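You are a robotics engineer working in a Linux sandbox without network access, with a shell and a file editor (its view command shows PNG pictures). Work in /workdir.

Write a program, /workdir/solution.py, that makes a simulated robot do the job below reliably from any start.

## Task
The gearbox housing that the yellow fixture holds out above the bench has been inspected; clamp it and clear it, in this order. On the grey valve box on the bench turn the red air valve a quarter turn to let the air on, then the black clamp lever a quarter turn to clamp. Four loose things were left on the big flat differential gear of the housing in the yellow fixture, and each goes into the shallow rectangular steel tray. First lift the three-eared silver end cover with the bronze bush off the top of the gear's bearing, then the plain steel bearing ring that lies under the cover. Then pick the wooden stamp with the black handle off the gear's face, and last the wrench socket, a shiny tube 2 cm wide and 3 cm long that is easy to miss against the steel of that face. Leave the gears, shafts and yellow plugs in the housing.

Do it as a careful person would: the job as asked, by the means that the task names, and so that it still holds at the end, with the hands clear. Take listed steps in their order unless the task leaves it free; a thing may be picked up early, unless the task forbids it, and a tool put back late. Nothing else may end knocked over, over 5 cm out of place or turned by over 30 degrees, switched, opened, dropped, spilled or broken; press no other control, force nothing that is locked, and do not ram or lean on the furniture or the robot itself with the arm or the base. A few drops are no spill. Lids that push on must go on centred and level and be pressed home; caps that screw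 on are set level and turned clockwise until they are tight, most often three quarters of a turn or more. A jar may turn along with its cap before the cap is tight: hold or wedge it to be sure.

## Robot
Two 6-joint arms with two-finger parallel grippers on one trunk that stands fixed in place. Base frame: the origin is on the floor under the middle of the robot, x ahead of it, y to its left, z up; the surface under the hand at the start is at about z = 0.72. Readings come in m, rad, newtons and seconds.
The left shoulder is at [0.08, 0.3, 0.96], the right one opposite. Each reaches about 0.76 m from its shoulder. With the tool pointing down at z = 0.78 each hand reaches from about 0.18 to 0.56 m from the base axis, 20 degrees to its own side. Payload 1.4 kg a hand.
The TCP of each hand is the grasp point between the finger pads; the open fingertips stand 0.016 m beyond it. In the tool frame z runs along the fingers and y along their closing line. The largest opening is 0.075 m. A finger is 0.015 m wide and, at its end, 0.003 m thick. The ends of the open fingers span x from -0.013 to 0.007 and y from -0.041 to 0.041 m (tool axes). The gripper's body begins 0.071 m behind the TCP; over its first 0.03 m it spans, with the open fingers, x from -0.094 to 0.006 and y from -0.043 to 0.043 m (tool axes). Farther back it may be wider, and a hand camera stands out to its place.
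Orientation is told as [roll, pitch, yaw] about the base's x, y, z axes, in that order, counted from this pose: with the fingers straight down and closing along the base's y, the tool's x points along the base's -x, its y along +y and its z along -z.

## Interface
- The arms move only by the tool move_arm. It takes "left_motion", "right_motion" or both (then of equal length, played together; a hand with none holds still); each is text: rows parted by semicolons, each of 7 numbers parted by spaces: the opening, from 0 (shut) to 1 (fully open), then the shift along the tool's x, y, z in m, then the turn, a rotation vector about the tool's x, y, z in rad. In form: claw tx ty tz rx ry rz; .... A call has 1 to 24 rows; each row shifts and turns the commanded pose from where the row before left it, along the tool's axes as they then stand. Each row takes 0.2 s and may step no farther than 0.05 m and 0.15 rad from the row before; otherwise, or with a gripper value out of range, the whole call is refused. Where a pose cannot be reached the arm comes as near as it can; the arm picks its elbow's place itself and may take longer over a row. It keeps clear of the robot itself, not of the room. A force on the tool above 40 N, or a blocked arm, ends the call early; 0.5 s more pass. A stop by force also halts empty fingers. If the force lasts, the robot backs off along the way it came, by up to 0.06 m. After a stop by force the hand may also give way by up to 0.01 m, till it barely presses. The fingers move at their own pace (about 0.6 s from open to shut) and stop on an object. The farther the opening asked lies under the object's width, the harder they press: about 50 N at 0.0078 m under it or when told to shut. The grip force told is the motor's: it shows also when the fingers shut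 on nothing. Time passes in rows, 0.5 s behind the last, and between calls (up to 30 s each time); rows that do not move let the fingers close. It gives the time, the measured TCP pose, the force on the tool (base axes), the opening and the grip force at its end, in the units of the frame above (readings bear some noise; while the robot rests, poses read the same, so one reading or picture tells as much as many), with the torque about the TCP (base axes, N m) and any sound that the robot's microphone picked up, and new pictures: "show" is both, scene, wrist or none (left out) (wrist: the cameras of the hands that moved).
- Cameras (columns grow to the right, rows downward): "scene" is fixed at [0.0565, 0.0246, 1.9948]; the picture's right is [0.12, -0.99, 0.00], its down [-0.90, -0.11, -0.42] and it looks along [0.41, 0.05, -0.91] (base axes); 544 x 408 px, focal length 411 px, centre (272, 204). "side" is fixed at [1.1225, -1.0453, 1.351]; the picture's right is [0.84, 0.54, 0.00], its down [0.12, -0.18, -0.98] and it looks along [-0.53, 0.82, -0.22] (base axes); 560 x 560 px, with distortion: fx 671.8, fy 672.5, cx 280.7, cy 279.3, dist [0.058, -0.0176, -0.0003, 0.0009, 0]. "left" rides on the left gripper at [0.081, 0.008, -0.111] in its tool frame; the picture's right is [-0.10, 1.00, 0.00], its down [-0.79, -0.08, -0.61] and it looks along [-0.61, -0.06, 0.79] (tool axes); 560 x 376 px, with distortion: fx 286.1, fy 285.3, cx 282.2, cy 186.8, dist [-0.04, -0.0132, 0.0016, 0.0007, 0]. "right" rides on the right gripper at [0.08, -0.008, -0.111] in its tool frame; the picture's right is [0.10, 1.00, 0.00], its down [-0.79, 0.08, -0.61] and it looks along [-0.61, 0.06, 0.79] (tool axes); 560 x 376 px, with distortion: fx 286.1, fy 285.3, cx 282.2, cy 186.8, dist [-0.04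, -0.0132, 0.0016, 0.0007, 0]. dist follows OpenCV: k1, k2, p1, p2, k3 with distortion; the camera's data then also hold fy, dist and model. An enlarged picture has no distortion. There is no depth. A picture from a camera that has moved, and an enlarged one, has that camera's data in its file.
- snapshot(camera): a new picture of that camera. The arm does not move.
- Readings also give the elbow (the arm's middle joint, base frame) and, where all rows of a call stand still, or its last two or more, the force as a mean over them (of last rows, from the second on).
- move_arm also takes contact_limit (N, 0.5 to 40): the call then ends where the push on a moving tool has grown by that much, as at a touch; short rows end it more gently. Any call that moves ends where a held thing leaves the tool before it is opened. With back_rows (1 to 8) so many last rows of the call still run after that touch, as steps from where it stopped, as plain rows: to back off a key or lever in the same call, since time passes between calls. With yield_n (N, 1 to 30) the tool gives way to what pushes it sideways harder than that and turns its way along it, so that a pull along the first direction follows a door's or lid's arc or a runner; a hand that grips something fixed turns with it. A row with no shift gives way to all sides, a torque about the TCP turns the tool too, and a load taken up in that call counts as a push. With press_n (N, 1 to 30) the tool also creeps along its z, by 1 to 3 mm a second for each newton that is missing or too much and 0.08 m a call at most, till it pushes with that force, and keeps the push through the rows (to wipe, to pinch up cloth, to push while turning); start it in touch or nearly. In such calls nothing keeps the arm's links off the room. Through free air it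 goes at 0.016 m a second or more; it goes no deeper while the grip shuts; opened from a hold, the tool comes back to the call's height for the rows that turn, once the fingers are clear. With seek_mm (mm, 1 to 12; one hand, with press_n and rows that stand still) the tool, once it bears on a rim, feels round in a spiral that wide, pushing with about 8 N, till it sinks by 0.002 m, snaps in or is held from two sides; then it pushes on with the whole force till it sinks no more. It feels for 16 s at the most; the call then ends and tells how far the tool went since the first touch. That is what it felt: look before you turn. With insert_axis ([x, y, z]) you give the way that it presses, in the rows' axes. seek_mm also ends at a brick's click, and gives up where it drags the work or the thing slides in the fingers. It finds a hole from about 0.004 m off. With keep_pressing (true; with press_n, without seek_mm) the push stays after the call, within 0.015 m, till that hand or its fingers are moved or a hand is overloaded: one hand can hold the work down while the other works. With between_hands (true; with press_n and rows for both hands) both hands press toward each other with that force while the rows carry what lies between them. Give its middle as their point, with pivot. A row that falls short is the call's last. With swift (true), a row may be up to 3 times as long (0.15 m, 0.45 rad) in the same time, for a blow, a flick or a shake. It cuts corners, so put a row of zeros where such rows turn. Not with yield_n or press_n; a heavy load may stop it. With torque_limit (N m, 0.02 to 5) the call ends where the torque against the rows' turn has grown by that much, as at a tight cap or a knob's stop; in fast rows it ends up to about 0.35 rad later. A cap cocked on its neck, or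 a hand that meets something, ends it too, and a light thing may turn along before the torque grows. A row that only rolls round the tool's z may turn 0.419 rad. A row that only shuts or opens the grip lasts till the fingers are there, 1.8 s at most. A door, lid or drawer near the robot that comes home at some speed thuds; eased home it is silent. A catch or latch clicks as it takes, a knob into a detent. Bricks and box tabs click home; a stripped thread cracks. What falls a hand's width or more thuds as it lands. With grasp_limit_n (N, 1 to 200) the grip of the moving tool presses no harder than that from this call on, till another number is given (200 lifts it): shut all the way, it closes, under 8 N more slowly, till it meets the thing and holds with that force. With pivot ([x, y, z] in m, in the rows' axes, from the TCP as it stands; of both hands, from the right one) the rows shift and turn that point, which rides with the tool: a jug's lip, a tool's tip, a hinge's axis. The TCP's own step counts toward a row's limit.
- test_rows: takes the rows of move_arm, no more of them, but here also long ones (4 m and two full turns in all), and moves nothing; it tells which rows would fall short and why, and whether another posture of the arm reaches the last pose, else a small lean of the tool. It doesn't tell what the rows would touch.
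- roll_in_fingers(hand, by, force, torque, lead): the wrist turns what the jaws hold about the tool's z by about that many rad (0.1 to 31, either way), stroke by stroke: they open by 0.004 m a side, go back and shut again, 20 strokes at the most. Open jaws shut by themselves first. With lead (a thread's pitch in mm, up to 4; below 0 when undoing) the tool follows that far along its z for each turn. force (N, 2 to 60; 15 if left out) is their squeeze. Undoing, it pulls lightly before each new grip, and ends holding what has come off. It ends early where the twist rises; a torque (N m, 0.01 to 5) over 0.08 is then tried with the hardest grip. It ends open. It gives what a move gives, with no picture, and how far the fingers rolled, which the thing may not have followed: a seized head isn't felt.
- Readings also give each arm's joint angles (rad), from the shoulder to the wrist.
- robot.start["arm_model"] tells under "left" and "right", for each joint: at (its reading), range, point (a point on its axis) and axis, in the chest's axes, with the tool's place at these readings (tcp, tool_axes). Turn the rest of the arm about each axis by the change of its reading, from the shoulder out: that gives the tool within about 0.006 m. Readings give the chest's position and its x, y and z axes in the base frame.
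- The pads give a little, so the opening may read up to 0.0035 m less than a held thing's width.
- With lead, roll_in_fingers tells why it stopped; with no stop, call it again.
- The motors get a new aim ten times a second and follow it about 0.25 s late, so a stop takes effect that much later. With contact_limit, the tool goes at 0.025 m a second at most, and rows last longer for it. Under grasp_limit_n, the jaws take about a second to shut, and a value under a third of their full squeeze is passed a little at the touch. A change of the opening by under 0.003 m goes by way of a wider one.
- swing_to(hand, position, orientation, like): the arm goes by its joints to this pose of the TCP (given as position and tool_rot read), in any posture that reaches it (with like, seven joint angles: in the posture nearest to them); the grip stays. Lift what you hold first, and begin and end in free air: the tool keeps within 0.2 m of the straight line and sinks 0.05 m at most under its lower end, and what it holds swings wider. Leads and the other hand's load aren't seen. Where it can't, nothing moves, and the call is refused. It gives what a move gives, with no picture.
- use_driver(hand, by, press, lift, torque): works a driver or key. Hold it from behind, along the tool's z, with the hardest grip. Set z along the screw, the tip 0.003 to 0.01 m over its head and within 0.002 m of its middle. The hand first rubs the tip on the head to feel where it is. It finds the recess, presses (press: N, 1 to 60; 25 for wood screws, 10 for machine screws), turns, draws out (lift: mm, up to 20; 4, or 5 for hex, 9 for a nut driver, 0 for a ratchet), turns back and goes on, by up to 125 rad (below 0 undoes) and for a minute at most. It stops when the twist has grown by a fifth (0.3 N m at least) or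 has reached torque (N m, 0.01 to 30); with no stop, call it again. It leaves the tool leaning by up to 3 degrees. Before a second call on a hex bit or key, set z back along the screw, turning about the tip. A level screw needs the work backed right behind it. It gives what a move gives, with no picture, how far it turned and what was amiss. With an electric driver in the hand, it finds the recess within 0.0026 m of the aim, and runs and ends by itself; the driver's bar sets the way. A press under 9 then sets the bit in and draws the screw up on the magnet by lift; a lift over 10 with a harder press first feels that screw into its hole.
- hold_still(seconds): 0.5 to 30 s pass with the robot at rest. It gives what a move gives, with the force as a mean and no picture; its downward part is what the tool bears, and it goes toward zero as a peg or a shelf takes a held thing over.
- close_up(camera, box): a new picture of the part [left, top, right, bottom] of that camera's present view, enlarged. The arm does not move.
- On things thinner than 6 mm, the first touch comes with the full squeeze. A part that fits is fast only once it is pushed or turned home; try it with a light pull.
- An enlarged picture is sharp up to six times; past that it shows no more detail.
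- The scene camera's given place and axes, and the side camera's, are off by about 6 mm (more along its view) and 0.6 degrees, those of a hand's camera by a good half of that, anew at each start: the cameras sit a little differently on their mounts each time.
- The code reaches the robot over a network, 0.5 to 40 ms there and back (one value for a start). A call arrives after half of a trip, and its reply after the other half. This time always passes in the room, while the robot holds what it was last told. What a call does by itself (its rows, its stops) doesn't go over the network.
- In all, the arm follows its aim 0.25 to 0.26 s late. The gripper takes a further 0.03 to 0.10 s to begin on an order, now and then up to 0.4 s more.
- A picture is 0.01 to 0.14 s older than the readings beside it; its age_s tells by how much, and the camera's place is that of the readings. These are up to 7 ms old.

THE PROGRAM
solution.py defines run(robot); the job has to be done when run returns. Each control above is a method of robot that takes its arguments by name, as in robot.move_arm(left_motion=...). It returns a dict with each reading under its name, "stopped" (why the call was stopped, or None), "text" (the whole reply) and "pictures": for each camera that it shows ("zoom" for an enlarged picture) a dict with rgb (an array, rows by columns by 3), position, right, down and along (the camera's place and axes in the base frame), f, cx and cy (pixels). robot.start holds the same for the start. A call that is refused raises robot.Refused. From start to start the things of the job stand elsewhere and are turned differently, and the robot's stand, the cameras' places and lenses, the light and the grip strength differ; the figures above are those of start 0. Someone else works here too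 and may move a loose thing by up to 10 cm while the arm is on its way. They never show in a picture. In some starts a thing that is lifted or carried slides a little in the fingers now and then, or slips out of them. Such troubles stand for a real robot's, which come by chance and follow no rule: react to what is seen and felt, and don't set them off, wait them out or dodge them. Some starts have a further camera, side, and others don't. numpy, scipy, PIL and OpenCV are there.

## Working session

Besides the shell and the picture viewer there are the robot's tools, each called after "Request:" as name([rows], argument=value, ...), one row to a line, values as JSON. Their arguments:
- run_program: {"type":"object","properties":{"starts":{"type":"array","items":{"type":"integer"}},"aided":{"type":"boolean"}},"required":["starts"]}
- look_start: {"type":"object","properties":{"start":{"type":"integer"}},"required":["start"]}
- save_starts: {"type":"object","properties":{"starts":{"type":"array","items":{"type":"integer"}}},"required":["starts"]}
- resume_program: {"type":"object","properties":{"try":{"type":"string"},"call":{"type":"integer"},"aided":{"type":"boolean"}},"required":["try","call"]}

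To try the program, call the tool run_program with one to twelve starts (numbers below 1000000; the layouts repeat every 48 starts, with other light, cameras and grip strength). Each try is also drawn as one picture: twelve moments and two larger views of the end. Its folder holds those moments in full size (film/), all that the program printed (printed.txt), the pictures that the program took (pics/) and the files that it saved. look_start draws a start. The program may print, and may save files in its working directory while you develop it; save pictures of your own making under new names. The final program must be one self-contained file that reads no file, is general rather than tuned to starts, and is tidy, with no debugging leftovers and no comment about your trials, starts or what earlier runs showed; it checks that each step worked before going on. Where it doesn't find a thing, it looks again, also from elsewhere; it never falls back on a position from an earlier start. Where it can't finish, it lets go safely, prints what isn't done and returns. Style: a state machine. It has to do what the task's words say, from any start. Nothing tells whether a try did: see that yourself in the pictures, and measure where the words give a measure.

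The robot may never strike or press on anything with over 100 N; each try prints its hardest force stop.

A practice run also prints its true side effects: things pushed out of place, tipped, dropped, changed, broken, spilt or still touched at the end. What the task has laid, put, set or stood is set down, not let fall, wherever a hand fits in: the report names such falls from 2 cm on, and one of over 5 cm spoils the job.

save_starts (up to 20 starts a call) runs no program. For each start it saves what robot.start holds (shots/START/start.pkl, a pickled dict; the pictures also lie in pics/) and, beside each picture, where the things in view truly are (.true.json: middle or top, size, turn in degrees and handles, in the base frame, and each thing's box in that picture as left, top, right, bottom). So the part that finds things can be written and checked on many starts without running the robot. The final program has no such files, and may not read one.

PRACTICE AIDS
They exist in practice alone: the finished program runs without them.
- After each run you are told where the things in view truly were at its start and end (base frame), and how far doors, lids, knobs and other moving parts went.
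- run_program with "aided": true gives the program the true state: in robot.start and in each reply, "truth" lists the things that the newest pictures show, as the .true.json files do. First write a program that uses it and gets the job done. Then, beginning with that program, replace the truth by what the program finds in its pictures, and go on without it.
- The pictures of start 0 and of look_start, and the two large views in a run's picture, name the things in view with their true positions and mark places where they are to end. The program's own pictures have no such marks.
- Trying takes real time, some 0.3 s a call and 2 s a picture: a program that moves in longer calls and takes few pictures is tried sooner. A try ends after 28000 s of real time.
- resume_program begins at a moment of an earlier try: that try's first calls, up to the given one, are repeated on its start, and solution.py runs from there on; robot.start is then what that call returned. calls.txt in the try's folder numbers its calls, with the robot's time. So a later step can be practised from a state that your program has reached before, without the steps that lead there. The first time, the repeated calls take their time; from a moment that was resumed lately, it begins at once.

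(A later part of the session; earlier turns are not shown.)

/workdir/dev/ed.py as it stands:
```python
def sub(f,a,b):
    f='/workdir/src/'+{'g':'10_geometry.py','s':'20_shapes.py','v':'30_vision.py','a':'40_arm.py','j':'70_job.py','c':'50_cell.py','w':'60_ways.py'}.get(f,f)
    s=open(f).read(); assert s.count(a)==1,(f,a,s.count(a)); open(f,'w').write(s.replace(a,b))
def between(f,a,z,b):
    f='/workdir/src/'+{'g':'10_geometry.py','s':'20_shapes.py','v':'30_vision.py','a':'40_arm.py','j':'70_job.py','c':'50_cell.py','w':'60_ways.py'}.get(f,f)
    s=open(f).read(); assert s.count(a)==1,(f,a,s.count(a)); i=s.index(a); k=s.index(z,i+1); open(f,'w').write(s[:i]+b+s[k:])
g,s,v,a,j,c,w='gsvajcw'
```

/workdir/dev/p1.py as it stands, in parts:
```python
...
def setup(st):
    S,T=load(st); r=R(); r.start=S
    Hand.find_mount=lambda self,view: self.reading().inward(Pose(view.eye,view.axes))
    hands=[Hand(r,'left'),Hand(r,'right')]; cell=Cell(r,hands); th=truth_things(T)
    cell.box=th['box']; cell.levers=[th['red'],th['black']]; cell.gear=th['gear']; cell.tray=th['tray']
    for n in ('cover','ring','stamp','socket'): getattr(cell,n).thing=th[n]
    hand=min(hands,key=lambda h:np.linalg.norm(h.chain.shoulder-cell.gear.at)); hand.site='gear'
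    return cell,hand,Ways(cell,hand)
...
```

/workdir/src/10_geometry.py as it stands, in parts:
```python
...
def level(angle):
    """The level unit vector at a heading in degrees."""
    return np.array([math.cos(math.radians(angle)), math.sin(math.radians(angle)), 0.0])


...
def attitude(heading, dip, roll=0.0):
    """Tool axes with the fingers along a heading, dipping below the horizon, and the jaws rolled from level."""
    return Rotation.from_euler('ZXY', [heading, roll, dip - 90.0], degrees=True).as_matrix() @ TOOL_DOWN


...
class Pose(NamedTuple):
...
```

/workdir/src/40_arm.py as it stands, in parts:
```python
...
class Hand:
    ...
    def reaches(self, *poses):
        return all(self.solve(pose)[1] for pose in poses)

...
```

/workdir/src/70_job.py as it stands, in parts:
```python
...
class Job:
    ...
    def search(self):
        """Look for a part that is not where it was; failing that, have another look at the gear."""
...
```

```bash
cd /workdir/runs/046_start26; awk '/STATE view_gear bearing ring/{f=1} f' log.txt | cut -c1-210 | head -90; grep -n "left the tool" moves.txt | cut -c1-600
```

```text
[147.8] STATE view_gear bearing ring real 308
[154.4]   move [ 404.9  265.5 1270. ] dip 30 miss [-1.6  1.   1.2] lag [-1.4 -0.6 -1.6] w 75.0 elbow 0.955
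[154.4]   seek bearing outer ring [27] at [ 633.1  241.  1201. ] yaw 0 moved [-0.4 -0.3  0. ] e 0.81 t 0.00
[154.4]   seek inspection stamp [28] at [ 569.1  202.2 1161. ] yaw -42 moved [-64.5 -39.1   0. ] e 0.26 t 0.66
[154.4]   seek inspection stamp [29] at [ 563.9  200.2 1161. ] yaw -58 moved [-5.2 -2.   0. ] e 0.35 t 0.49
[154.4]   seek inspection stamp [30] at [ 569.1  202.2 1161. ] yaw -42 moved [-64.5 -39.1   0. ] e 0.26 t 0.66
[154.4]   odd_spot [ 566.6  280.3 1161. ] 2.69
[154.4]   register gear 31 e 0.43 off [  4.9 -13.2   5.7] [-0.6 -0.4 -1.5] change [ 1.4 -2.4  1.2] [-0.  -0.1 -1.3] q [-0.3  0.1 -0.3 -0.2  0.3  1.3] [  3.7 -15.    4. ]
[161.4]   move [ 530.9  251.9 1272.6] dip 20 miss [ 4.  -0.2  3.7] lag [ 2.6 -0.8  1.8] w 75.0 elbow 0.85
[161.4]   register gear 32 e 0.35 off [ 3.4 -9.4  5.6] [-0.4 -0.1 -1. ] change [-1.5  3.2 -0.2] [0.2 0.3 0.4] q [-0.4  0.1 -0.4  0.1  0.   0.9] [  3.1 -11.9   4.6]
[161.4] STATE choose_grip bearing ring real 335
[161.4]   plan_grip bearing ring slide 0 [ 631.4  241.5 1209.6] heading -15 dip 20 merit 26.5 room 7.9 gap 9.0 q [0.03, 0.53, 0.69, 0.71, 1.34, -0.1]
[161.4] STATE approach bearing ring real 356
[173.5]   move [ 554.2  262.3 1272.6] dip 20 miss [ 0.5  1.6 -2.5] lag [ 3.2  0.6 -0.6] w 75.0 elbow 0.66
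[175.1]   move [ 578.3  255.8 1231.6] dip 20 miss [-3.3 -2.1 -2.6] lag [-0.2 -1.5 -3.3] w 75.0 elbow 0.873
[175.1]   register gear 33 e 0.41 off [-1.7 -6.9  4.9] [-0.5 -0.1 -1.1] change [-5.   2.2 -0.6] [-0.1 -0.  -0.1] q [-0.7  0.1 -0.2 -0.1 -0.2  0.9] [ -2.3 -11.7   4.5]
[175.1]   seek bearing outer ring [34] at [ 633.5  239.2 1201. ] yaw 0 moved [ 0.4 -1.9  0. ] e 0.69 t 0.00
[179.5]   move [ 598.3  249.1 1223.2] dip 20 miss [ 2.4 -0.2  0.1] lag [ 2.3 -1.8 -3.2] w 75.0 elbow 0.817
[179.5]     TRUTH inspection stamp [ 560.  205. 1197.] -60.0 tilt 6 [1.161, 1.234]
[179.5]   register gear 35 e 0.41 off [-2.2 -6.5  4.2] [-0.  -0.4 -1.5] change [-0.7  0.2 -0.7] [ 0.5 -0.3 -0.4] q [-0.7  0.2 -0.1 -0.5 -0.7  1.4] [ -4.1 -10.    3.7]
[179.5]   seek bearing outer ring [36] at [ 633.5  240.1 1201. ] yaw 0 moved [ 0.3 -0.9  0. ] e 0.63 t 0.00
[179.5]   plan_grip bearing ring slide 0 [ 631.   241.6 1209.1] heading -15 dip 18 merit 25.4 room 7.7 gap 5.3 q [0.04, 0.52, 0.74, 0.65, 1.36, -0.1]
[179.5] STATE close_in bearing ring real 386
[183.7]   move [ 616.1  245.6 1219. ] dip 17 miss [ 0.4 -0.4 -1.9] lag [ 2.8 -2.2 -5.3] w 75.0 elbow 0.85
[183.7]   aim [ 616.1  245.6 1219. ] from [ 0.4 -0.4 -1.9] to [ 0.4 -0.4 -1.9] dip 16.5 F [0.1 0.4 1.2]
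[185.0]   move [ 633.5  240.9 1214. ] dip 17 miss [ 0.8 -0.1  0.6] lag [ 3.5 -2.3 -4.6] w 75.0 elbow 0.77
[186.9]   aim [ 631.   241.6 1209.1] from [-1.7  0.6 -4.3] to [-1.7  0.3  2.3] dip 17.6 F [8.  0.6 6.6]
[188.2]   jaws 0.0 0.0653 F [-6.   0.3 -0.4]
[188.2] STATE lift bearing ring real 407
[189.6]   move [ 624.9  242.7 1226.9] dip 18 miss [0.5 1.2 8.6] lag [ 2.1 -0.   6.5] w 65.3 elbow 0.548
[192.7]   move [ 404.9  265.5 1270. ] dip 30 miss [-5.7 -0.4  0.6] lag [-3.6 -0.3  7. ] w 65.3 elbow 0.918
[192.7] STATE carry bearing ring real 417
[192.7]     TRUTH bearing outer ring [ 405.  275. 1274.] -81.0 tilt 12 [1.258, 1.29]
[192.7]     TRUTH inspection stamp [ 557.  208. 1195.] -57.0 tilt 0 [1.161, 1.229]
[192.7]   seek steel drip tray [] at [ 356.7 -108.   720. ] yaw 58 moved [ 0.5 -0.2  0. ] e 0.68 t 0.00
[192.7]   seek steel drip tray [37] at [ 356.1 -107.6  720. ] yaw 58 moved [-0.6  0.4  0. ] e 0.69 t 0.00
[192.7] STATE lay_down bearing ring real 422
[199.5]   heard heard: thud, thud, thud
[199.5]   STOP stopped in row 24 (left hand): the held thing left the tool; the commanded pose is now the measured one
[199.5] TROUBLE the left arm stopped in row 24 (left hand): the held thing left the tool; the commanded pose is now the measured one
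[199.5] STATE recover bearing ring real 432
[200.6]   jaws 0.0 0.0 F [ 2.  -1.4  0.6]
[200.6] STATE search bearing ring real 433
[204.0]   move [ 404.9  265.5 1270. ] dip 30 miss [ 1.2 -1.  -0.2] lag [ 1.2 -1.1 -0.1] w 0.0 elbow 0.983
[204.0]     TRUTH bearing outer ring [-1398.  -169.    33.] 4.0 tilt 90 [0.0, 0.066]
[204.0]   seek steel drip tray [] at [ 357.1 -108.2  720. ] yaw 58 moved [ 1.  -0.6  0. ] e 0.67 t 0.00
[204.0]   seek steel drip tray [38] at [ 355.9 -107.6  720. ] yaw 59 moved [-1.2  0.5  0. ] e 0.69 t 0.00
[204.0]   changes 39 0
[207.4]   move [ 344.1  107.7 1270. ] dip 30 miss [ 4.3 -3.2 -0.3] lag [ 5.4 -4.2 -0.4] w 0.0 elbow 0.988
[207.4]   seek steel drip tray [] at [ 357.3 -107.2  720. ] yaw 57 moved [1.3 0.4 0. ] e 0.46 t 0.00
[207.4]   seek steel drip tray [40] at [ 354.6 -107.7  720. ] yaw 59 moved [-2.6 -0.5  0. ] e 0.40 t 0.00
[207.4]   changes 41 0
[210.2]   move [ 238.1   14.  1270. ] dip 30 miss [-5.3  2.1  0.5] lag [ 0.2 -2.1  0. ] w 0.0 elbow 0.988
[210.2]   seek steel drip tray [] at [ 356.9 -107.9  720. ] yaw 58 moved [ 0.9 -0.3  0. ] e 0.67 t 0.00
[210.2]   seek steel drip tray [42] at [ 356.  -107.5  720. ] yaw 59 moved [-0.9  0.4  0. ] e 0.70 t 0.00
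[210.2]   changes 43 0
[210.2]   recognise bearing outer ring 44 spot [ 633.6  241.3 1161. ] foot [ 580.9  238.4 1153. ] tilt 134 e 0.25
[210.2] STATE view_gear bearing ring real 463
[217.0]   move [ 404.9  265.5 1270. ] dip 30 miss [5.6 1.3 1.3] lag [ 5.8 -0.9  1.3] w 75.0 elbow 0.944
[217.0]   seek bearing outer ring [45] at [ 634.7  237.8 1201. ] yaw 0 moved [ 1.6 -3.2  0. ] e 0.27 t 0.00
[217.0]   seek bearing outer ring [46] at [ 634.7  237.8 1201. ] yaw 0 moved [ 1.6 -3.2  0. ] e 0.27 t 0.00
[217.0]   seek inspection stamp [47] at [ 568.3  201.8 1161. ] yaw -41 moved [-65.3 -39.5   0. ] e 0.25 t 0.66
[217.0]   seek inspection stamp [48] at [ 562.7  199.  1161. ] yaw -56 moved [-5.6 -2.8  0. ] e 0.44 t 0.51
[217.0]   odd_spot [ 566.6  280.3 1161. ] 2.68
[217.0]   register gear 49 e 0.39 off [  0.4 -11.1   6. ] [ 0.3 -0.6 -1.3] change [ 2.1 -2.   1.5] [ 0.2 -0.2  0.4] q [-0.9  0.4  0.1 -1.1 -1.   0.9] [ -5.  -12.2   5.6]
[217.0]   seek bearing outer ring [50] at [ 643.9  243.8 1201. ] yaw 0 moved [10.7  2.8  0. ] e 0.19 t 0.00
[217.0]   seek bearing outer ring [51] at [ 643.9  243.8 1201. ] yaw 0 moved [10.7  2.8  0. ] e 0.19 t 0.00
[217.0] STATE search bearing ring real 481
[217.0]   seek steel drip tray [] at [ 356.9 -108.1  720. ] yaw 58 moved [ 0.9 -0.5  0. ] e 0.67 t 0.00
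[217.0]   seek steel drip tray [52] at [ 356.  -107.6  720. ] yaw 58 moved [-0.9  0.4  0. ] e 0.70 t 0.00
[217.0]   changes 53 0
[223.9]   move [ 344.1  107.7 1270. ] dip 30 miss [-1.1  0.  -1.8] lag [ 3.5 -1.1 -1.6] w 75.0 elbow 0.962
[223.9]   seek steel drip tray [] at [ 365.  -134.1  720. ] yaw 147 moved [  9.1 -26.5   0. ] e 0.29 t 0.00
[223.9]   seek steel drip tray [54] at [ 362.7 -135.3  720. ] yaw 146 moved [-2.3 -1.2  0. ] e 0.22 t 0.00
[223.9]   changes 55 1
[223.9]   recognise bearing outer ring 56 spot [ 309.5 -220.5  720. ] foot [ 337.2 -228.3  719.5] tilt 1 e 0.12
[228.6]   move [ 238.1   14.  1270. ] dip 30 miss [-2.9 -1.2  1.8] lag [ 0.7 -2.2  0.1] w 75.0 elbow 1.009
[228.6]   seek steel drip tray [] at [ 357.3 -108.2  720. ] yaw 58 moved [ 1.4 -0.6  0. ] e 0.63 t 0.00
[228.6]   seek steel drip tray [57] at [ 355.8 -107.5  720. ] yaw 58 moved [-1.6  0.7  0. ] e 0.66 t 0.00
[228.6]   changes 58 0
[228.6]   recognise bearing outer ring 59 spot [ 633.6  241.3 1161. ] foot [ 581.3  238.3 1153. ] tilt 134 e 0.26
[228.6] STATE view_bench stamp real 511
[235.5]   move [ 404.9  265.5 1270. ] dip 30 miss [3.9 3.1 1.9] lag [4.6 0.8 2. ] w 75.0 elbow 0.953
[237.3]   move [ 344.1  107.7 1270. ] dip 30 miss [-2.5 -4.  -3.9] lag [ 2.2 -3.1 -1.9] w 75.0 elbow 0.946
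[239.1]   move [ 238.1   14.  1270. ] dip 30 miss [-1.2 -1.8  0.1] lag [ 1.  -4.9 -1.7] w 75.0 elbow 1.004
[239.1] STATE view_gear stamp real 525
[241.9]   move [ 404.9  265.5 1270. ] dip 30 miss [3.6 6.3 2.3] lag [4.7 1.3 0.6] w 50.2 elbow 0.948
[241.9]   seek inspection stamp [60] at [ 562.8  198.8 1161. ] yaw -57 moved [ 0.1 -0.2  0. ] e 0.43 t 0.52
[241.9]   odd_spot [ 566.6  280.3 1161. ] 2.72
[241.9]   register gear 61 e 0.43 off [  0.9 -11.9   6. ] [ 0.1 -0.5 -1.5] change [ 0.5 -0.7 -0. ] [-0.2  0.1 -0.2] q [-1.   0.5  0.2 -1.2 -0.9  1. ] [ -5.3 -13.7   6.1]
83:[199.5] left 24 cmd [342.1 186.5 930.3] read-cmd [0. 0. 0.] [0. 0. 0.] F [ 2.1 -1.9  0.9] w 0.0 [0.42, -0.06, 0.0, 2.09, 0.71, 1.65, 0.0] ['heard: thud, thud, thud', 'stopped in row 24 (left hand): the held thing left the tool; the commanded pose is now the measured one']
```

```bash
cd /workdir/runs/046_start23; grep -E "TRUTH steel|STATE lay_down|plan_place|TRUTH socket|heard" log.txt | cut -c1-200
```

```text
[  0.0]     TRUTH steel drip tray [365.  22. 732.] -149.0 tilt 0 [0.72, 0.745]
[  0.0]     TRUTH socket [ 565.  290. 1175.] -90.0 tilt 0 [1.161, 1.189]
[ 28.8]   heard heard: click
[ 70.7]   heard heard: click
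[131.9] STATE lay_down end cover real 276
[140.6]   plan_place [404.4   2.6 756.7] [-28.3  36.    0. ] gap 9.0 local [ 17.5 -41.1   4. ]
[164.1]     TRUTH steel drip tray [359.  28. 732.] -150.0 tilt 0 [0.72, 0.745]
[214.6] STATE lay_down bearing ring real 449
[222.9]   plan_place [349.3  81.4 741.3] [-43.3  40.   -0. ] gap 16.1 local [12. 48.  4.]
[289.2] STATE lay_down stamp real 597
[297.7]   plan_place [323.2  15.3 777.3] [-73.3  28.    0. ] gap 19.5 local [-42.  -0.   4.]
[364.5]     TRUTH socket [ 402.  270. 1258.] -66.0 tilt 8 [1.242, 1.274]
[364.5] STATE lay_down socket real 740
[373.2]     TRUTH socket [275. 110. 872.] -117.0 tilt 61 [0.852, 0.892]
[373.2]   plan_place [356.2 -52.7 749.3] [-58.3  40.    0. ] gap 3.4 local [-48. -72.   4.]
[394.6]     TRUTH socket [364. -43. 734.] -166.0 tilt 90 [0.719, 0.75]
```

```bash
cd /workdir/runs; for d in $(ls -d 0[0-9][0-9]_start*); do if [ -f $d/log.txt ] && grep -q -E "left the tool|left the fingers" $d/log.txt; then echo "== $d"; grep -E "left the tool" $d/moves.txt 2>/dev/null| cut -c1-70,100-330 | head -3; fi; done 2>/dev/null | tail -80
```

```text
== 020_start0
[178.7] left 12 cmd [ 488.3  304.7 1300.1] read-cmd [0. 0. 0.] [0. 0. [-0.26, 0.14, 0.0, 0.87, 0.86, 0.83, -0.21] ['heard: thud, thud', 'stopped in row 9 (left hand): the held thing left the tool; the commanded pose is now the measured one']
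== 034_start4
[231.8] left 9 cmd [ 459.1  301.9 1271.2] read-cmd [0. 0. 0.] [0. 0. 0-0.02, 0.13, 0.0, 0.77, 1.16, 1.51, -0.05] ['heard: thud, thud', 'stopped in row 9 (left hand): the held thing left the tool; the commanded pose is now the measured one']
== 038_start107
[124.0] left 14 cmd [ 443.1  299.2 1312.8] read-cmd [0. 0. 0.] [0. 0. [-0.02, 0.03, 0.0, 0.81, 1.06, 1.52, 0.02] ['heard: thud', 'stopped in row 13 (left hand): the held thing left the tool; the commanded pose is now the measured one']
== 038_start61
[235.4] left 4 cmd [345.1 109.6 753.6] read-cmd [0. 0. 0.] [0. 0. 0.] 56, 0.58, 0.0, 2.77, -1.17, 1.49, -0.06] ['stopped in row 4 (left hand): the held thing left the tool; the commanded pose is now the measured one']
== 039_start28
[ 43.1] left 14 cmd [ 445.2  260.9 1320.9] read-cmd [0. 0. 0.] [0. 0. [0.09, 0.02, 0.0, 0.82, 1.02, 1.55, 0.01] ['heard: thud', 'stopped in row 10 (left hand): the held thing left the tool; the commanded pose is now the measured one']
== 039_start5
[ 91.5] left 20 cmd [ 568.5  312.5 1274.6] read-cmd [0. 0. 0.] [0. 0. [-0.3, 0.53, 0.0, 0.53, 0.77, 0.54, -0.23] ['stopped in row 8 (left hand): the held thing left the tool; the commanded pose is now the measured one']
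== 042_start10
[ 58.6] left 24 cmd [370.3 200.7 946.6] read-cmd [0. 0. 0.] [0. 0. 0.]33, -0.12, 0.0, 2.13, 0.58, 1.63, 0.05] ['heard: thud', 'stopped in row 24 (left hand): the held thing left the tool; the commanded pose is now the measured one']
== 043_start52
[131.2] left 24 cmd [403.7 191.9 949.6] read-cmd [0. 0. 0.] [0. 0. 0.]33, 0.03, 0.0, 1.96, 0.61, 1.64, 0.02] ['heard: thud', 'stopped in row 24 (left hand): the held thing left the tool; the commanded pose is now the measured one']
== 046_start26
[199.5] left 24 cmd [342.1 186.5 930.3] read-cmd [0. 0. 0.] [0. 0. 0.]42, -0.06, 0.0, 2.09, 0.71, 1.65, 0.0] ['heard: thud, thud, thud', 'stopped in row 24 (left hand): the held thing left the tool; the commanded pose is now the measured one']
== 046_start27
[237.8] left 4 cmd [ 316.9 -165.9  754.5] read-cmd [0. 0. 0.] [0. 0. 0[0.96, 0.86, 0.0, 1.84, -0.42, 1.1, -0.45] ['stopped in row 4 (left hand): the held thing left the tool; the commanded pose is now the measured one']
== 046_start29
[237.6] left 5 cmd [352.4 -21.4 752.3] read-cmd [0. 0. 0.] [0. 0. 0.] 89, 0.65, 0.0, 2.33, -0.7, 1.79, 0.25] ['stopped in row 5 (left hand): the held thing left the tool; the commanded pose is now the measured one']
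```

```bash
cd /workdir/runs/046_start23; awk '/STATE lay_down end cover/{f=1} /STATE view_gear bearing ring/{f=0} f' log.txt | cut -c1-210; cd ../046_start26; grep -E "stamp" log.txt | head -8 | cut -c1-200;  cd ../046_start21; awk '/STATE view_gear end cover/{f=1} /STATE carry/{f=0} f' log.txt | cut -c1-210 | head -60
```

```text
[131.9] STATE lay_down end cover real 276
[140.6]   move [293.9  98.5 880. ] dip 82 miss [ 1.2 -3.3 -8.9] lag [ 1.4 -3.7  3.2] w 28.9 elbow 1.969
[140.6]     TRUTH bearing end cover [279. 118. 876.] -132.0 tilt 67 [0.83, 0.921]
[140.6]   register tray 24 e 0.32 off [-7.4  9.8  2.5] [-1.9  1.   0.2] change [-7.4  9.8  2.5] [-1.9  1.   0.2] q [ 0.1 -0.4  0.1  1.1  2.  -0. ] [-7.   2.6  0.9]
[140.6]   seek steel drip tray [] at [366.8  29.9 720. ] yaw 31 moved [ 0.  -0.1  0. ] e 0.44 t 0.00
[140.6]   plan_place [404.4   2.6 756.7] [-28.3  36.    0. ] gap 9.0 local [ 17.5 -41.1   4. ]
[149.1]   move [404.4   2.6 836.7] dip 36 miss [ 3.4 -3.2  4.5] lag [ 4.9 -6.5  7.7] w 28.9 elbow 2.208
[149.1]     TRUTH bearing end cover [403.   6. 806.] -118.0 tilt 26 [0.778, 0.834]
[149.1]   register tray 25 e 0.53 off [-4.  17.1 -0.6] [0.4 1.7 1. ] change [ 2.8  8.1 -1. ] [2.4 1.2 0.7] q [-0.2 -0.3  0.5  1.4 -0.8 -0.9] [ 1.2 11.8  4.4]
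[149.1]   seek steel drip tray [] at [366.6  29.5 720. ] yaw 31 moved [-0.1 -0.4  0. ] e 0.79 t 0.00
[152.7]   move [404.4   2.6 816.7] dip 36 miss [ 2.2 -1.4  2.3] lag [ 7.1 -7.9 10.1] w 28.9 elbow 2.231
[153.8]   move [404.4   2.6 802.8] dip 36 miss [-0.7  1.  -0.3] lag [ 6.4 -6.9  9.7] w 28.9 elbow 2.231
[155.4]   move [404.4   2.6 774.8] dip 36 miss [-0.   1.4 -1.6] lag [ 6.5 -5.5  8.1] w 28.9 elbow 2.234
[157.1]   move [404.4   2.6 750.7] dip 36 miss [ -8.3   7.2 -17.9] lag [ -8.1   7.  -18.2] w 29.3 elbow 2.224
[158.9]   STOP rm can: row 1 (row 1: the arm can't take that pose from this posture; short by 0.0 m and 0.07 rad)
[158.9]   jaws 0.6 0.0454 F [0.5 0.4 0.3]
[160.6]   move [390.1  10.3 790.4] dip 36 miss [ 7.5 -8.7 22.7] lag [ 7.4 -8.7 22.9] w 45.4 elbow 2.351
[161.7]   move [386.7  12.1 836.7] dip 36 miss [ 3.4 -3.4  4.4] lag [ 10.8 -12.   27.4] w 45.4 elbow 2.307
[161.7] STATE check_laid end cover real 337
[164.1]   move [293.9  98.5 880. ] dip 82 miss [-1.1  2.2 -6.9] lag [ 9.1 -9.2 18.8] w 45.4 elbow 1.904
[164.1]     TRUTH bearing end cover [409.  -9. 734.] -115.0 tilt 0 [0.724, 0.744]
[164.1]     TRUTH steel drip tray [359.  28. 732.] -150.0 tilt 0 [0.72, 0.745]
[164.1]   register tray 26 e 0.38 off [ 3.5  9.6 -0.2] [0.6 0.9 0.5] change [ 8.9 -7.9 -3.9] [-0.2 -0.8 -0.1] q [-0.3  0.5  1.  -0.6 -0.6 -0.7] [6.2 6.7 6.6]
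[164.1]   seek steel drip tray [] at [365.9  31.5 720. ] yaw 31 moved [-0.9  1.6  0. ] e 0.44 t 0.00
[164.1]   seek bearing end cover [27] at [414.8  -4.8 724. ] yaw -84 moved [12.  -8.3  0. ] e 0.46 t 0.85
[  0.0]     TRUTH inspection stamp [ 558.  208. 1195.] -59.0 tilt 0 [1.161, 1.229]
[ 76.0]   seek inspection stamp [13] at [ 569.1  202.2 1161. ] yaw -42 moved [-64.5 -39.1   0. ] e 0.26 t 0.66
[ 76.0]   seek inspection stamp [14] at [ 563.9  199.9 1161. ] yaw -58 moved [-5.2 -2.3  0. ] e 0.36 t 0.52
[ 76.0]   seek inspection stamp [15] at [ 569.1  202.2 1161. ] yaw -42 moved [-64.5 -39.1   0. ] e 0.26 t 0.66
[154.4]   seek inspection stamp [28] at [ 569.1  202.2 1161. ] yaw -42 moved [-64.5 -39.1   0. ] e 0.26 t 0.66
[154.4]   seek inspection stamp [29] at [ 563.9  200.2 1161. ] yaw -58 moved [-5.2 -2.   0. ] e 0.35 t 0.49
[154.4]   seek inspection stamp [30] at [ 569.1  202.2 1161. ] yaw -42 moved [-64.5 -39.1   0. ] e 0.26 t 0.66
[179.5]     TRUTH inspection stamp [ 560.  205. 1197.] -60.0 tilt 6 [1.161, 1.234]
[ 89.1] STATE view_gear end cover real 182
[ 91.9]   move [ 452.5  272.  1270. ] dip 26 miss [2.6 4.4 0.2] lag [ 2.2 -0.5  1.9] w 44.8 elbow 0.92
[ 91.9]   seek bearing end cover [14] at [ 684.3  251.  1217. ] yaw -60 moved [0.  0.1 0. ] e 0.63 t 0.11
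[ 91.9]   seek inspection stamp [15] at [ 610.   213.6 1161. ] yaw -59 moved [-71.9 -41.1   0. ] e 0.57 t 0.70
[ 91.9]   seek inspection stamp [16] at [ 610.   213.6 1161. ] yaw -59 moved [-0.  0.  0.] e 0.57 t 0.72
[ 91.9]   register gear 17 e 0.39 off [ 3.1 -0.6 -3.6] [ 2.6  1.6 -1.5] change [ 3.1 -0.6 -3.6] [ 2.6  1.6 -1.5] q [-0.1  0.3  0.1  1.2 -2.7  1.4] [5.3 7.7 2.8]
[ 97.8]   move [ 580.3  259.5 1270.7] dip 12 miss [ 2.1 -0.8 -3.6] lag [ 4.4 -1.5 -1.8] w 44.8 elbow 0.942
[ 97.8]   register gear 18 e 0.40 off [ 4.3  5.8 -4.9] [ 1.8  1.9 -0.6] change [-0.6  6.4  0.4] [-0.8  0.3  0.7] q [-0.7  0.2 -0.   1.7 -2.5  0.6] [5.4 6.7 3.8]
[ 97.8] STATE choose_grip end cover real 202
[ 97.8]   plan_grip end cover slide 0 [ 680.   251.4 1244.1] heading -5 dip 6 merit 21.8 room 14.9 gap 3.6 q [0.11, 0.58, 0.68, 0.38, 1.63, -0.01]
[ 97.8] STATE approach end cover real 205
[103.8]   move [ 600.3  257.8 1269.1] dip 6 miss [-3.8  0.5  5.3] lag [ 0.4 -0.7  4.2] w 44.8 elbow 1.087
[105.0]   move [ 625.2  255.8 1266.1] dip 6 miss [ 1.5 -0.2 -5.6] lag [ 2.  -0.9 -1.4] w 44.8 elbow 0.969
[105.0]   register gear 19 e 0.38 off [ 3.4  8.2 -6.7] [ 3.2  1.6 -0.9] change [-1.7  1.9 -1.4] [ 1.4 -0.3 -0.3] q [-0.8  0.3  0.2  1.1 -3.9  0.9] [ 2.9 12.6  2.3]
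[105.0]   seek bearing end cover [20] at [ 680.5  252.  1217. ] yaw -60 moved [-3.8  1.   0. ] e 0.29 t 0.49
[109.0]   move [ 646.2  254.1 1257.7] dip 6 miss [ 1.3 -1.7 -1.8] lag [ 3.2 -2.6 -3.3] w 44.8 elbow 0.857
[109.0]   register gear 21 e 0.43 off [ 6.2  9.2 -6.8] [ 2.5  2.3 -0.8] change [ 2.7  0.7 -0. ] [-0.6  0.7  0.1] q [-0.9  0.2  0.1  2.  -3.4  0.8] [ 7.3 10.3  3.9]
[109.0]   seek bearing end cover [22] at [ 681.4  251.7 1217. ] yaw -60 moved [-2.8  0.7  0. ] e 0.37 t 0.34
[109.0]   plan_grip end cover slide 0 [ 680.   251.4 1244.1] heading -5 dip 6 merit 21.8 room 14.9 gap 3.6 q [0.12, 0.57, 0.7, 0.36, 1.65, -0.01]
[109.0] STATE close_in end cover real 223
[112.9]   move [ 663.6  252.7 1254.5] dip 5 miss [0.7 0.5 4.2] lag [ 3.7 -2.1  0.8] w 44.8 elbow 0.817
[113.8]   aim [ 663.6  252.7 1254.5] from [0.7 0.5 4.2] to [-0.7  0.4  0.1] dip 5.0 F [-5.7  1.7 -4.5]
[115.2]   move [ 681.6  251.2 1249.5] dip 5 miss [ 0.4 -0.5 -6.4] lag [ 4.2 -2.1 -5.7] w 44.8 elbow 0.71
[118.9]   aim [ 680.   251.4 1244.1] from [ -1.2  -0.3 -11.7] to [ 3.2 -0.2 -7.3] dip 5.3 F [ 5.9 -2.5  6.9]
[118.9] TROUBLE the fingers did not get the end cover
[118.9] STATE recover end cover real 240
[122.6]   move [ 597.2  258.4 1296.4] dip 5 miss [-3.4 -0.1  2.2] lag [-3.4  0.   2.2] w 44.8 elbow 0.937
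[122.6] STATE view_gear end cover real 246
[124.5]   move [ 452.5  272.  1270. ] dip 30 miss [ 3.8 -1.1 -2.5] lag [ 0.4 -1.2 -0.4] w 44.8 elbow 0.752
[124.5]   seek bearing end cover [23] at [ 684.2  251.  1217. ] yaw -60 moved [-0. -0.  0.] e 0.64 t 0.11
[124.5]   seek inspection stamp [24] at [ 610.   213.6 1161. ] yaw -59 moved [-0. -0.  0.] e 0.58 t 0.71
[124.5]   register gear 25 e 0.42 off [ 3.5  2.4 -3. ] [ 3.3  1.9 -1.5] change [ 0.9 -4.   1.7] [ 0.8 -0.5 -0.4] q [-1.2  0.2  0.1  1.5 -4.4  1. ] [6.4 7.7 4.3]
[128.4]   move [ 580.3  259.5 1270.7] dip 12 miss [ 3.7  1.  -2.3] lag [ 4.2 -0.2 -2.9] w 44.8 elbow 0.969
[128.4]   register gear 26 e 0.42 off [ 4.7  6.  -4.8] [2.6 2.  0. ] change [-1.   1.2 -0.3] [-0.6  0.2  1.2] q [-1.4  0.2  0.1  1.7 -3.9 -0.2] [5.6 4.9 4.5]
[128.4] STATE choose_grip end cover real 262
[128.4]   plan_grip end cover slide 0 [ 680.   250.4 1244.1] heading 7 dip 6 merit 19.6 room 16.0 gap 4.9 q [0.19, 0.62, 0.62, 0.4, 1.93, 0.03]
[128.4] STATE approach end cover real 271
[135.8]   move [ 600.7  240.2 1269.1] dip 6 miss [ 0.8 -2.1 -1.5] lag [ 5.  -2.3 -4.3] w 44.8 elbow 1.052
[136.9]   move [ 625.5  243.4 1266.1] dip 6 miss [-2.6  1.5  0.2] lag [ 2.4 -0.8 -4.1] w 44.8 elbow 0.918
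[136.9]   register gear 27 e 0.47 off [ 8.9  6.6 -6.2] [ 2.4  1.8 -0.7] change [ 1.  -0.7 -1.1] [-0.1 -0.2 -1.5] q [-1.3  0.3  0.2  1.3 -3.8  1.3] [5.6 5.6 3.4]
[136.9]   seek bearing end cover [28] at [ 681.5  252.4 1217. ] yaw -60 moved [-2.7  1.4  0. ] e 0.34 t 0.49
[140.6]   move [ 646.3  246.1 1257.7] dip 6 miss [1.  1.1 1.2] lag [ 3.6  0.2 -2.9] w 44.8 elbow 0.841
[140.6]   register gear 29 e 0.49 off [ 8.2  7.  -7. ] [ 2.6  2.2 -0.5] change [-0.6 -0.1 -0.7] [0.2 0.4 0.2] q [-1.3  0.2  0.2  1.8 -4.   1.2] [5.8 6.1 4. ]
[140.6]   seek bearing end cover [30] at [ 681.4  251.6 1217. ] yaw -60 moved [-2.9  0.7  0. ] e 0.36 t 0.33
[140.6]   plan_grip end cover slide 0 [ 680.   250.4 1244.1] heading 7 dip 6 merit 19.3 room 16.0 gap 4.9 q [0.19, 0.62, 0.61, 0.41, 1.93, 0.01]
[140.6] STATE close_in end cover real 289
[145.1]   move [ 663.7  248.3 1254.5] dip 5 miss [ 0.2  1.  -1.4] lag [ 3.7  1.  -4.2] w 44.8 elbow 0.726
[145.1]   aim [ 663.7  248.3 1254.5] from [ 0.2  1.  -1.4] to [ 0.2  1.  -1.4] dip 5.2 F [-6.7  1.  -5.1]
[146.5]   move [ 681.6  250.6 1249.5] dip 5 miss [ 1.7  0.7 -1.1] lag [ 5.4  1.7 -5.3] w 44.8 elbow 0.639
[150.1]   aim [ 680.   250.4 1244.1] from [ 0.2  0.5 -6.4] to [ 2.4  1.3 -2.3] dip 6.0 F [-5.  -0.3 -1.7]
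[151.4]   jaws 0.0 0.0289 F [ 5.8 -1.3  7. ]
[151.4] STATE lift end cover real 310
[152.8]   move [ 670.4  249.2 1269.2] dip 6 miss [-2.2 -0.9 20.5] lag [0.7 0.5 0.4] w 28.9 elbow 0.532
[154.2]   move [ 670.4  249.2 1269.2] dip 6 miss [-2.7 -0.6 19. ] lag [-1.8 -0.2 18.8] w 28.9 elbow 0.522
[155.6]   move [ 670.4  249.2 1269.2] dip 6 miss [-4.7  0.3 13.7] lag [-6.2  0.1 31.8] w 28.9 elbow 0.562
[159.1]   move [ 452.5  272.  1270. ] dip 30 miss [  2.8  -0.7 -11.7] lag [-2.8 -0.8 17.8] w 28.9 elbow 0.674
```

```bash
cd /workdir/runs/046_start26; ls film | head -20; grep -n " 24 cmd" moves.txt | cut -c1-150 | head; sed -n 80,84p moves.txt | cut -c1-150; grep -n -i -B3 -A3 "left the tool" calls.txt | cut -c1-200 | head -20; tail -n +128 calls.txt | head -14 | cut -c1-160
```

```text
00_0s.png
01_37s.png
02_60s.png
03_81s.png
04_111s.png
05_154s.png
06_204s.png
07_224s.png
08_239s.png
09_317s.png
10_356s.png
11_399s.png
60:[122.0] left 24 cmd [345.2 157.4 938.9] read-cmd [-6.2  3.  -4.4] [ 0.4  1.1 -0.2] F [-3.2  2.6 -4.4] w 28.9 [0.51, -0.02, 0.0, 2.03, 0.74, 1.66, 0
83:[199.5] left 24 cmd [342.1 186.5 930.3] read-cmd [0. 0. 0.] [0. 0. 0.] F [ 2.1 -1.9  0.9] w 0.0 [0.42, -0.06, 0.0, 2.09, 0.71, 1.65, 0.0] ['heard: 
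107:[285.9] left 24 cmd [339.3 165.8 923.2] read-cmd [-1.3  2.6  1.3] [-0.2 -0.3  0.1] F [-5.5  2.2 -2.7] w 22.5 [0.48, 0.0, 0.0, 2.04, 0.74, 1.65, 0.
132:[367.2] left 24 cmd [338.9 164.1 921.9] read-cmd [-2.3  3.7 -0.9] [-0.3 -0.2 -0.2] F [-2.9  2.5 -2.6] w 20.0 [0.48, 0.0, 0.0, 2.06, 0.73, 1.65, 0.
[188.2] left 3 cmd [ 635.6  245.8 1198.6] read-cmd [-1.6  1.2  2.2] [ 0.1 -0.3 -0.1] F [-6.   0.3 -0.4] w 65.3 [0.04, 0.51, 0.0, 0.77, 0.62, 1.36, -0.
[189.6] left 4 cmd [ 628.8  247.7 1220.7] read-cmd [-2.1  0.  -6.5] [ 0.1  1.5 -0.1] F [-5.9  1.2 -4.5] w 65.3 [0.04, 0.58, 0.0, 0.55, 0.8, 1.36, -0.0
[192.7] left 13 cmd [ 408.6  274.5 1271.9] read-cmd [ 3.6  0.3 -7. ] [ 0.3  1.3 -0.3] F [5.  0.1 6.4] w 65.3 [0.06, -0.02, 0.0, 0.92, 1.2, 1.53, -0.06
[199.5] left 24 cmd [342.1 186.5 930.3] read-cmd [0. 0. 0.] [0. 0. 0.] F [ 2.1 -1.9  0.9] w 0.0 [0.42, -0.06, 0.0, 2.09, 0.71, 1.65, 0.0] ['heard: thu
[200.6] left 3 cmd [342.1 186.5 930.3] read-cmd [0.  0.1 0. ] [0. 0. 0.] F [ 2.  -1.4  0.6] w 0.0 [0.42, -0.06, 0.0, 2.09, 0.71, 1.65, 0.0] []
128 204.1 s snapshot
129 204.6 s close_up
130 207.4 s move_arm
131 207.4 s snapshot
132 208.0 s close_up
133 210.2 s move_arm
134 210.3 s snapshot
135 210.6 s close_up
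136 211.2 s close_up
137 217.0 s move_arm
138 217.0 s snapshot
139 217.0 s close_up
140 220.3 s hold_still
141 220.3 s snapshot
```

View /workdir/runs/046_start26/film.png

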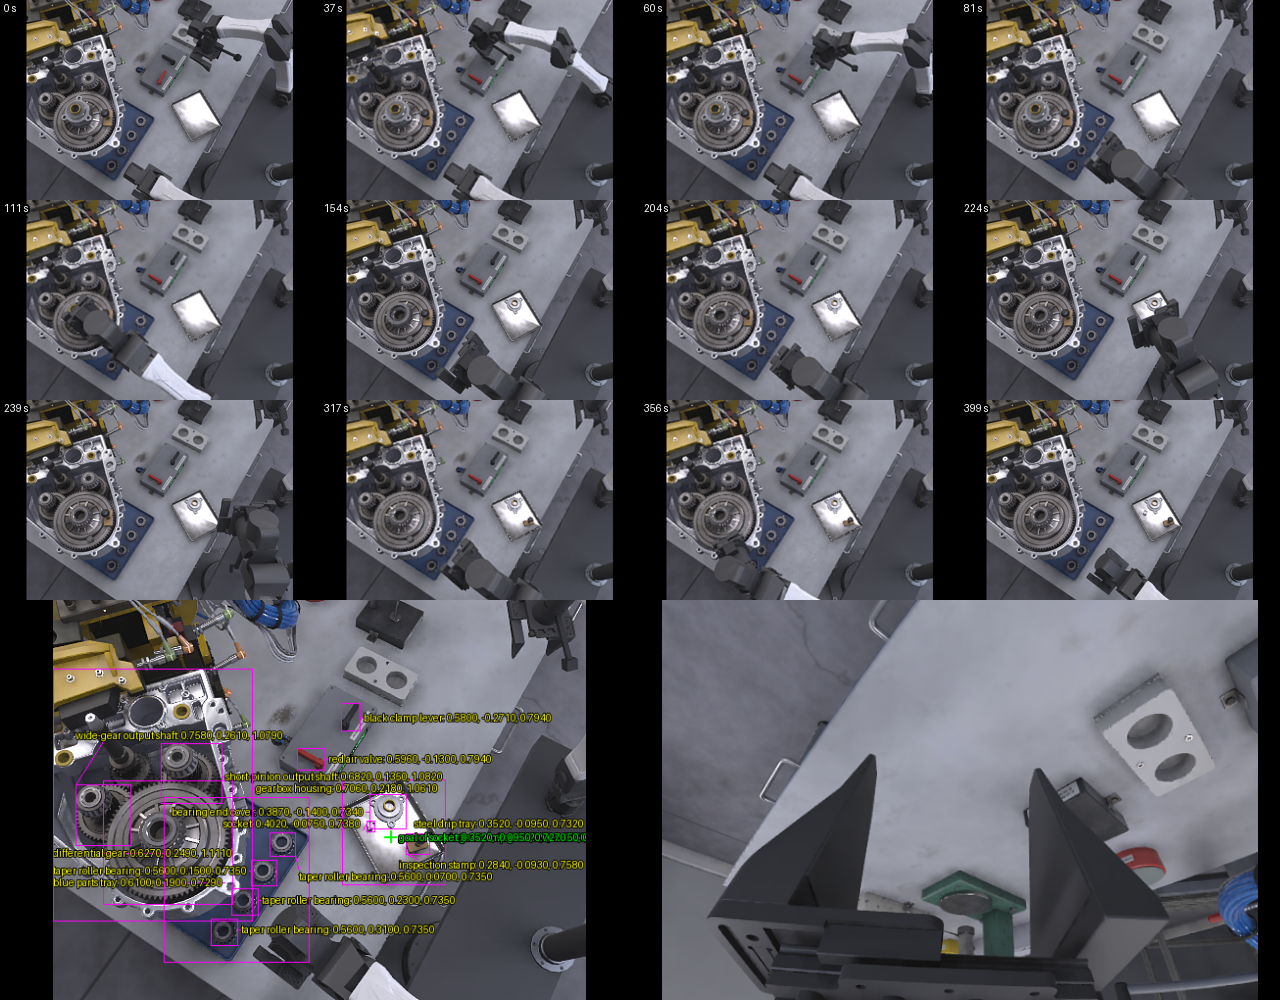

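```bash
cd /workdir/dev; export PYTHONPATH=.:$PYTHONPATH; cat p1.py; cat > r1.py <<'EOF'
from p1 import *
cell,hand,w=setup(26)
print(hand.chain.low, hand.chain.high, hand.chain.shoulder, cell.gear.at, cell.tray.at)
for hd in (-5,-30,-55):
  print('heading',hd)
  for z in (1.27,1.2,1.1,1.0,0.95,0.9,0.85,0.8):
    row=[]
    for r in (0.26,0.29,0.32,0.35,0.38,0.42,0.46,0.5):
        at=hand.chain.shoulder+level(hd)*r; at[2]=z
        ds=[d for d in range(0,91,4) if hand.reaches(Pose(at,attitude(hd,d)))]
        row.append('%2d-%2d'%(ds[0],ds[-1]) if ds else '  -  ')
    print(z,' '.join(row))
EOF
python r1.py
```

```text
from lib import *
class R: pass
def setup(st):
    S,T=load(st); r=R(); r.start=S
    Hand.find_mount=lambda self,view: self.reading().inward(Pose(view.eye,view.axes))
    hands=[Hand(r,'left'),Hand(r,'right')]; cell=Cell(r,hands); th=truth_things(T)
    cell.box=th['box']; cell.levers=[th['red'],th['black']]; cell.gear=th['gear']; cell.tray=th['tray']
    for n in ('cover','ring','stamp','socket'): getattr(cell,n).thing=th[n]
    hand=min(hands,key=lambda h:np.linalg.norm(h.chain.shoulder-cell.gear.at)); hand.site='gear'
    return cell,hand,Ways(cell,hand)
def desc(g,cell,hand):
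    if g.pose is None: return 'none'
    h,d,_=angles_of(g.pose.axes); return 'h%+4.0f d%2.0f m%5.1f'%(h-hand.heading_to(g.part.thing.at),d,g.merit*1000)
if __name__=='__main__':
  import sys
  for st in range(int(sys.argv[1]),48,2):
    cell,hand,w=setup(st); t=time.time()
    out=[desc(w.plan_grip(cell.cover),cell,hand)]; cell.cover.place='tray'
    out+=[desc(w.plan_grip(cell.ring),cell,hand),desc(w.plan_grip(cell.ring,cell.stamp),cell,hand),desc(w.plan_grip(cell.stamp),cell,hand)]
    d=cell.gear.at-hand.chain.shoulder
    print('%2d'%st,hand.side[0],'dist %.0f'%(1000*np.hypot(*d[:2])),'stamp at %+4.0f'%wrap(bearing(cell.stamp.thing.at-cell.gear.at)-bearing(-d)),' | '.join(out),'%.0fs'%(time.time()-t),flush=True)
[-2.5431 -1.4959  0.0749 -1.4959  0.0749 -2.0195] [2.9794 2.0195 3.0143 1.25   3.0667 2.0195] [0.0799 0.3    0.9601] [0.627 0.249 1.161] [ 0.352 -0.095  0.72 ]
heading -5
1.27  0-28  0-28  0-28  0-28  0-28  0-24  0-20  0-16
1.2  0-40  0-40  0-40  0-40  0-40  0-40  0-36  0-28
1.1  0-56  0-60  0-60  0-56  0-56  0-56  0-52  0-48
1.0  4-80  0-80  0-76  0-76  0-72  0-68  0-64  0-60
0.95 16-88 12-88  4-88  0-84  0-80  0-76  0-72  0-68
0.9 24-88 20-88 12-88  8-88  8-88  4-84  0-76  0-72
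0.85 32-88 28-88 16-88 16-88 12-88 12-88  8-84  4-76
0.8 40-88 28-88 24-88 24-88 20-88 16-88 12-88  8-80
heading -30
1.27  0-28  0-28  0-28  0-28  0-28  0-24  0-20  0-16
1.2  0-40  0-40  0-40  0-40  0-40  0-40  0-36  0-28
1.1  0-56  0-60  0-60  0-56  0-56  0-56  0-52  0-48
1.0  4-80  0-80  0-76  0-76  0-72  0-72  0-68  0-60
0.95 16-88 12-88  4-88  0-84  0-80  0-76  0-72  0-68
0.9 24-88 20-88 12-88  8-88  8-88  4-84  4-80  0-72
0.85 36-88 28-88 16-88 16-88 12-88 12-88  8-84  4-76
0.8 40-88 28-88 24-88 24-88 20-88 16-88 12-88  8-80
heading -55
1.27  0-28  0-28  0-28  0-28  0-28  0-28  0-20  0-16
1.2  0-40  0-40  0-40  0-40  0-40  0-40  0-36  0-32
1.1  0-56  0-60  0-60  0-60  0-56  0-56  0-52  0-48
1.0  4-80  4-80  0-76  0-76  0-72  0-72  0-68  0-60
0.95 16-88 12-88  8-88  0-84  0-80  0-76  0-72  0-68
0.9 28-88 20-88 16-88  8-88  8-88  4-84  4-80  0-72
0.85 36-88 28-88 20-88 16-88 16-88 12-88  8-84  4-76
0.8 40-88 32-88 24-88 24-88 20-88 16-88 12-88  8-80
```

```bash
cd /workdir/dev; cat > r2.py <<'EOF'
import glob,re,sys,numpy as np
num=lambda s:[float(x) for x in re.findall(r'-?\d+\.?\d*',s)]
for f in sorted(sum((glob.glob('../runs/%s_start*/log.txt'%r) for r in sys.argv[1:]),[])):
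    L=open(f).read().split('\n'); out=[]
    for i,l in enumerate(L):
        if 'plan_place' in l:
            dip=num(l.split('] [')[1].split(']')[0])[1]; seg=[]
            for m in L[i+1:i+8]:
                if 'STATE' in m or (' move ' in m and seg and any(' move ' in s for s in seg)): break
                seg.append(m)
            r=[m for m in seg if 'register' in m]; s=[m for m in seg if 'seek steel' in m]
            if r:
                ch=num(r[0].split('change')[1].split('q')[0])
                out.append('d%2d e%s t%s %3.0f %3.0f %3.0f'%(dip,re.search(r' e (\S+)',r[0])[1][1:],re.search(r' e (\S+)',s[0])[1][1:] if s else ' - ',*ch[:3]))
            else: out.append('d%2d  none                '%dip)
    print('%-13s'%f.split('/')[2],' | '.join(out))
EOF
python r2.py 042 043 046; for d in ../runs/04[236]_start*; do grep -E "seek inspection stamp" $d/log.txt | head -2 | sed -E 's/.*yaw (-?[0-9]+) moved.* e ([0-9.]+) t ([0-9.]+)/\1 e\2 t\3/' | tr '\n' '|'; echo " $(basename $d)"; done
```

```text
042_start10   d28 e.56 t -   -3   3   2 | d36  none                
042_start11   d60 e.47 t -   -3   6   1 | d28  none                
042_start13   d32 e.57 t -    6   2  -4 | d76 e.39 t -    2  -2  -1 | d52 e.62 t -   -2   3  -1
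042_start14   
042_start17   
042_start36   d80 e.53 t -    4   0  -2 | d56 e.69 t -   -0  -2  -3
043_start103  d36 e.50 t -  -10  -0  -0 | d40 e.66 t -   -4  -0  -5 | d32  none                 | d36 e.59 t -   -4  -3  -6
043_start163  d40 e.89 t -    3  -6  -3 | d44 e.44 t -    7   3  -2 | d32  none                 | d36  none                
043_start211  d40 e.80 t -   -5   5  -6 | d44 e.49 t -    4   3  -3 | d28  none                 | d36  none                
043_start52   d40 e.53 t -   -1  -3  -5 | d32  none                 | d52  none                 | d36 e.62 t -   -2   3   0
043_start62   d32 e.66 t -   -8   4  -2 | d48 e.44 t -   -2  -0  -3 | d32  none                 | d36 e.59 t -   -3  -2  -3
043_start64   d32 e.51 t -    5   0  -7 | d40 e.56 t -   -3   1  -1 | d28  none                 | d36 e.74 t -   -5   4  -3
046_start21   d40 e.33 t.79   8   5  -2 | d40 e.69 t.62  -2   3  -2 | d28  none                 | d36 e.71 t.61  -5  -1  -3
046_start23   d36 e.53 t.79   3   8  -1 | d40 e.48 t.67  -1   2  -2 | d28  none                 | d40  none                
046_start24   d40 e.43 t.88  -2   2  -3 | d48 e.44 t.63  -3   2  -2 | d32  none                 | d36 e.61 t.57  -2   5  -3
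046_start25   d32 e.55 t.90  -5  -2  -2 | d40 e.51 t.67   0   0  -3 | d28  none                 | d40 e.57 t.66  -1  -2  -1
046_start26   d36 e.57 t.76  -6   2  -1 | d28  none                 | d36 e.55 t.54  -2   5  -3
046_start27   d36 e.67 t.81  -3  -1  -1 | d40 e.53 t.58  -1  -0  -5 | d28  none                 | d36 e.28 t.49   0  -3  -5
046_start29   d36 e.45 t.75   5   6  -6 | d44 e.48 t.73  -4   4   0 | d28  none                 | d40  none                
046_start31   d36 e.68 t.83  -3   6   2 | d40 e.58 t.67  -2   6  -0 | d28  none                 | d36 e.52 t.37  -2   0  -0
-58 e0.52 t0.38|-59 e0.54 t0.38| 042_start10
-60 e0.52 t0.73|-60 e0.53 t0.73| 042_start11
-60 e0.51 t0.36|-60 e0.53 t0.36| 042_start13
-59 e0.58 t0.34|-59 e0.58 t0.34| 042_start14
-58 e0.57 t0.40|-58 e0.58 t0.41| 042_start17
-60 e0.58 t0.38|-60 e0.60 t0.36| 042_start36
-60 e0.58 t0.47|-60 e0.58 t0.46| 043_start103
75 e0.62 t0.37|75 e0.61 t0.37| 043_start163
76 e0.27 t0.62|75 e0.34 t0.52| 043_start211
-59 e0.52 t0.60|-59 e0.52 t0.61| 043_start52
-60 e0.47 t0.57|-60 e0.45 t0.57| 043_start62
-89 e0.19 t0.47|-97 e0.23 t0.51| 043_start64
-59 e0.57 t0.70|-59 e0.57 t0.72| 046_start21
-60 e0.65 t0.39|-60 e0.65 t0.38| 046_start23
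-60 e0.55 t0.37|-60 e0.58 t0.35| 046_start24
-59 e0.59 t0.37|-59 e0.57 t0.36| 046_start25
-42 e0.26 t0.66|-58 e0.36 t0.52| 046_start26
-59 e0.56 t0.44|-59 e0.56 t0.45| 046_start27
-60 e0.44 t0.45|-59 e0.41 t0.48| 046_start29
-59 e0.49 t0.38|-59 e0.51 t0.38| 046_start31
```

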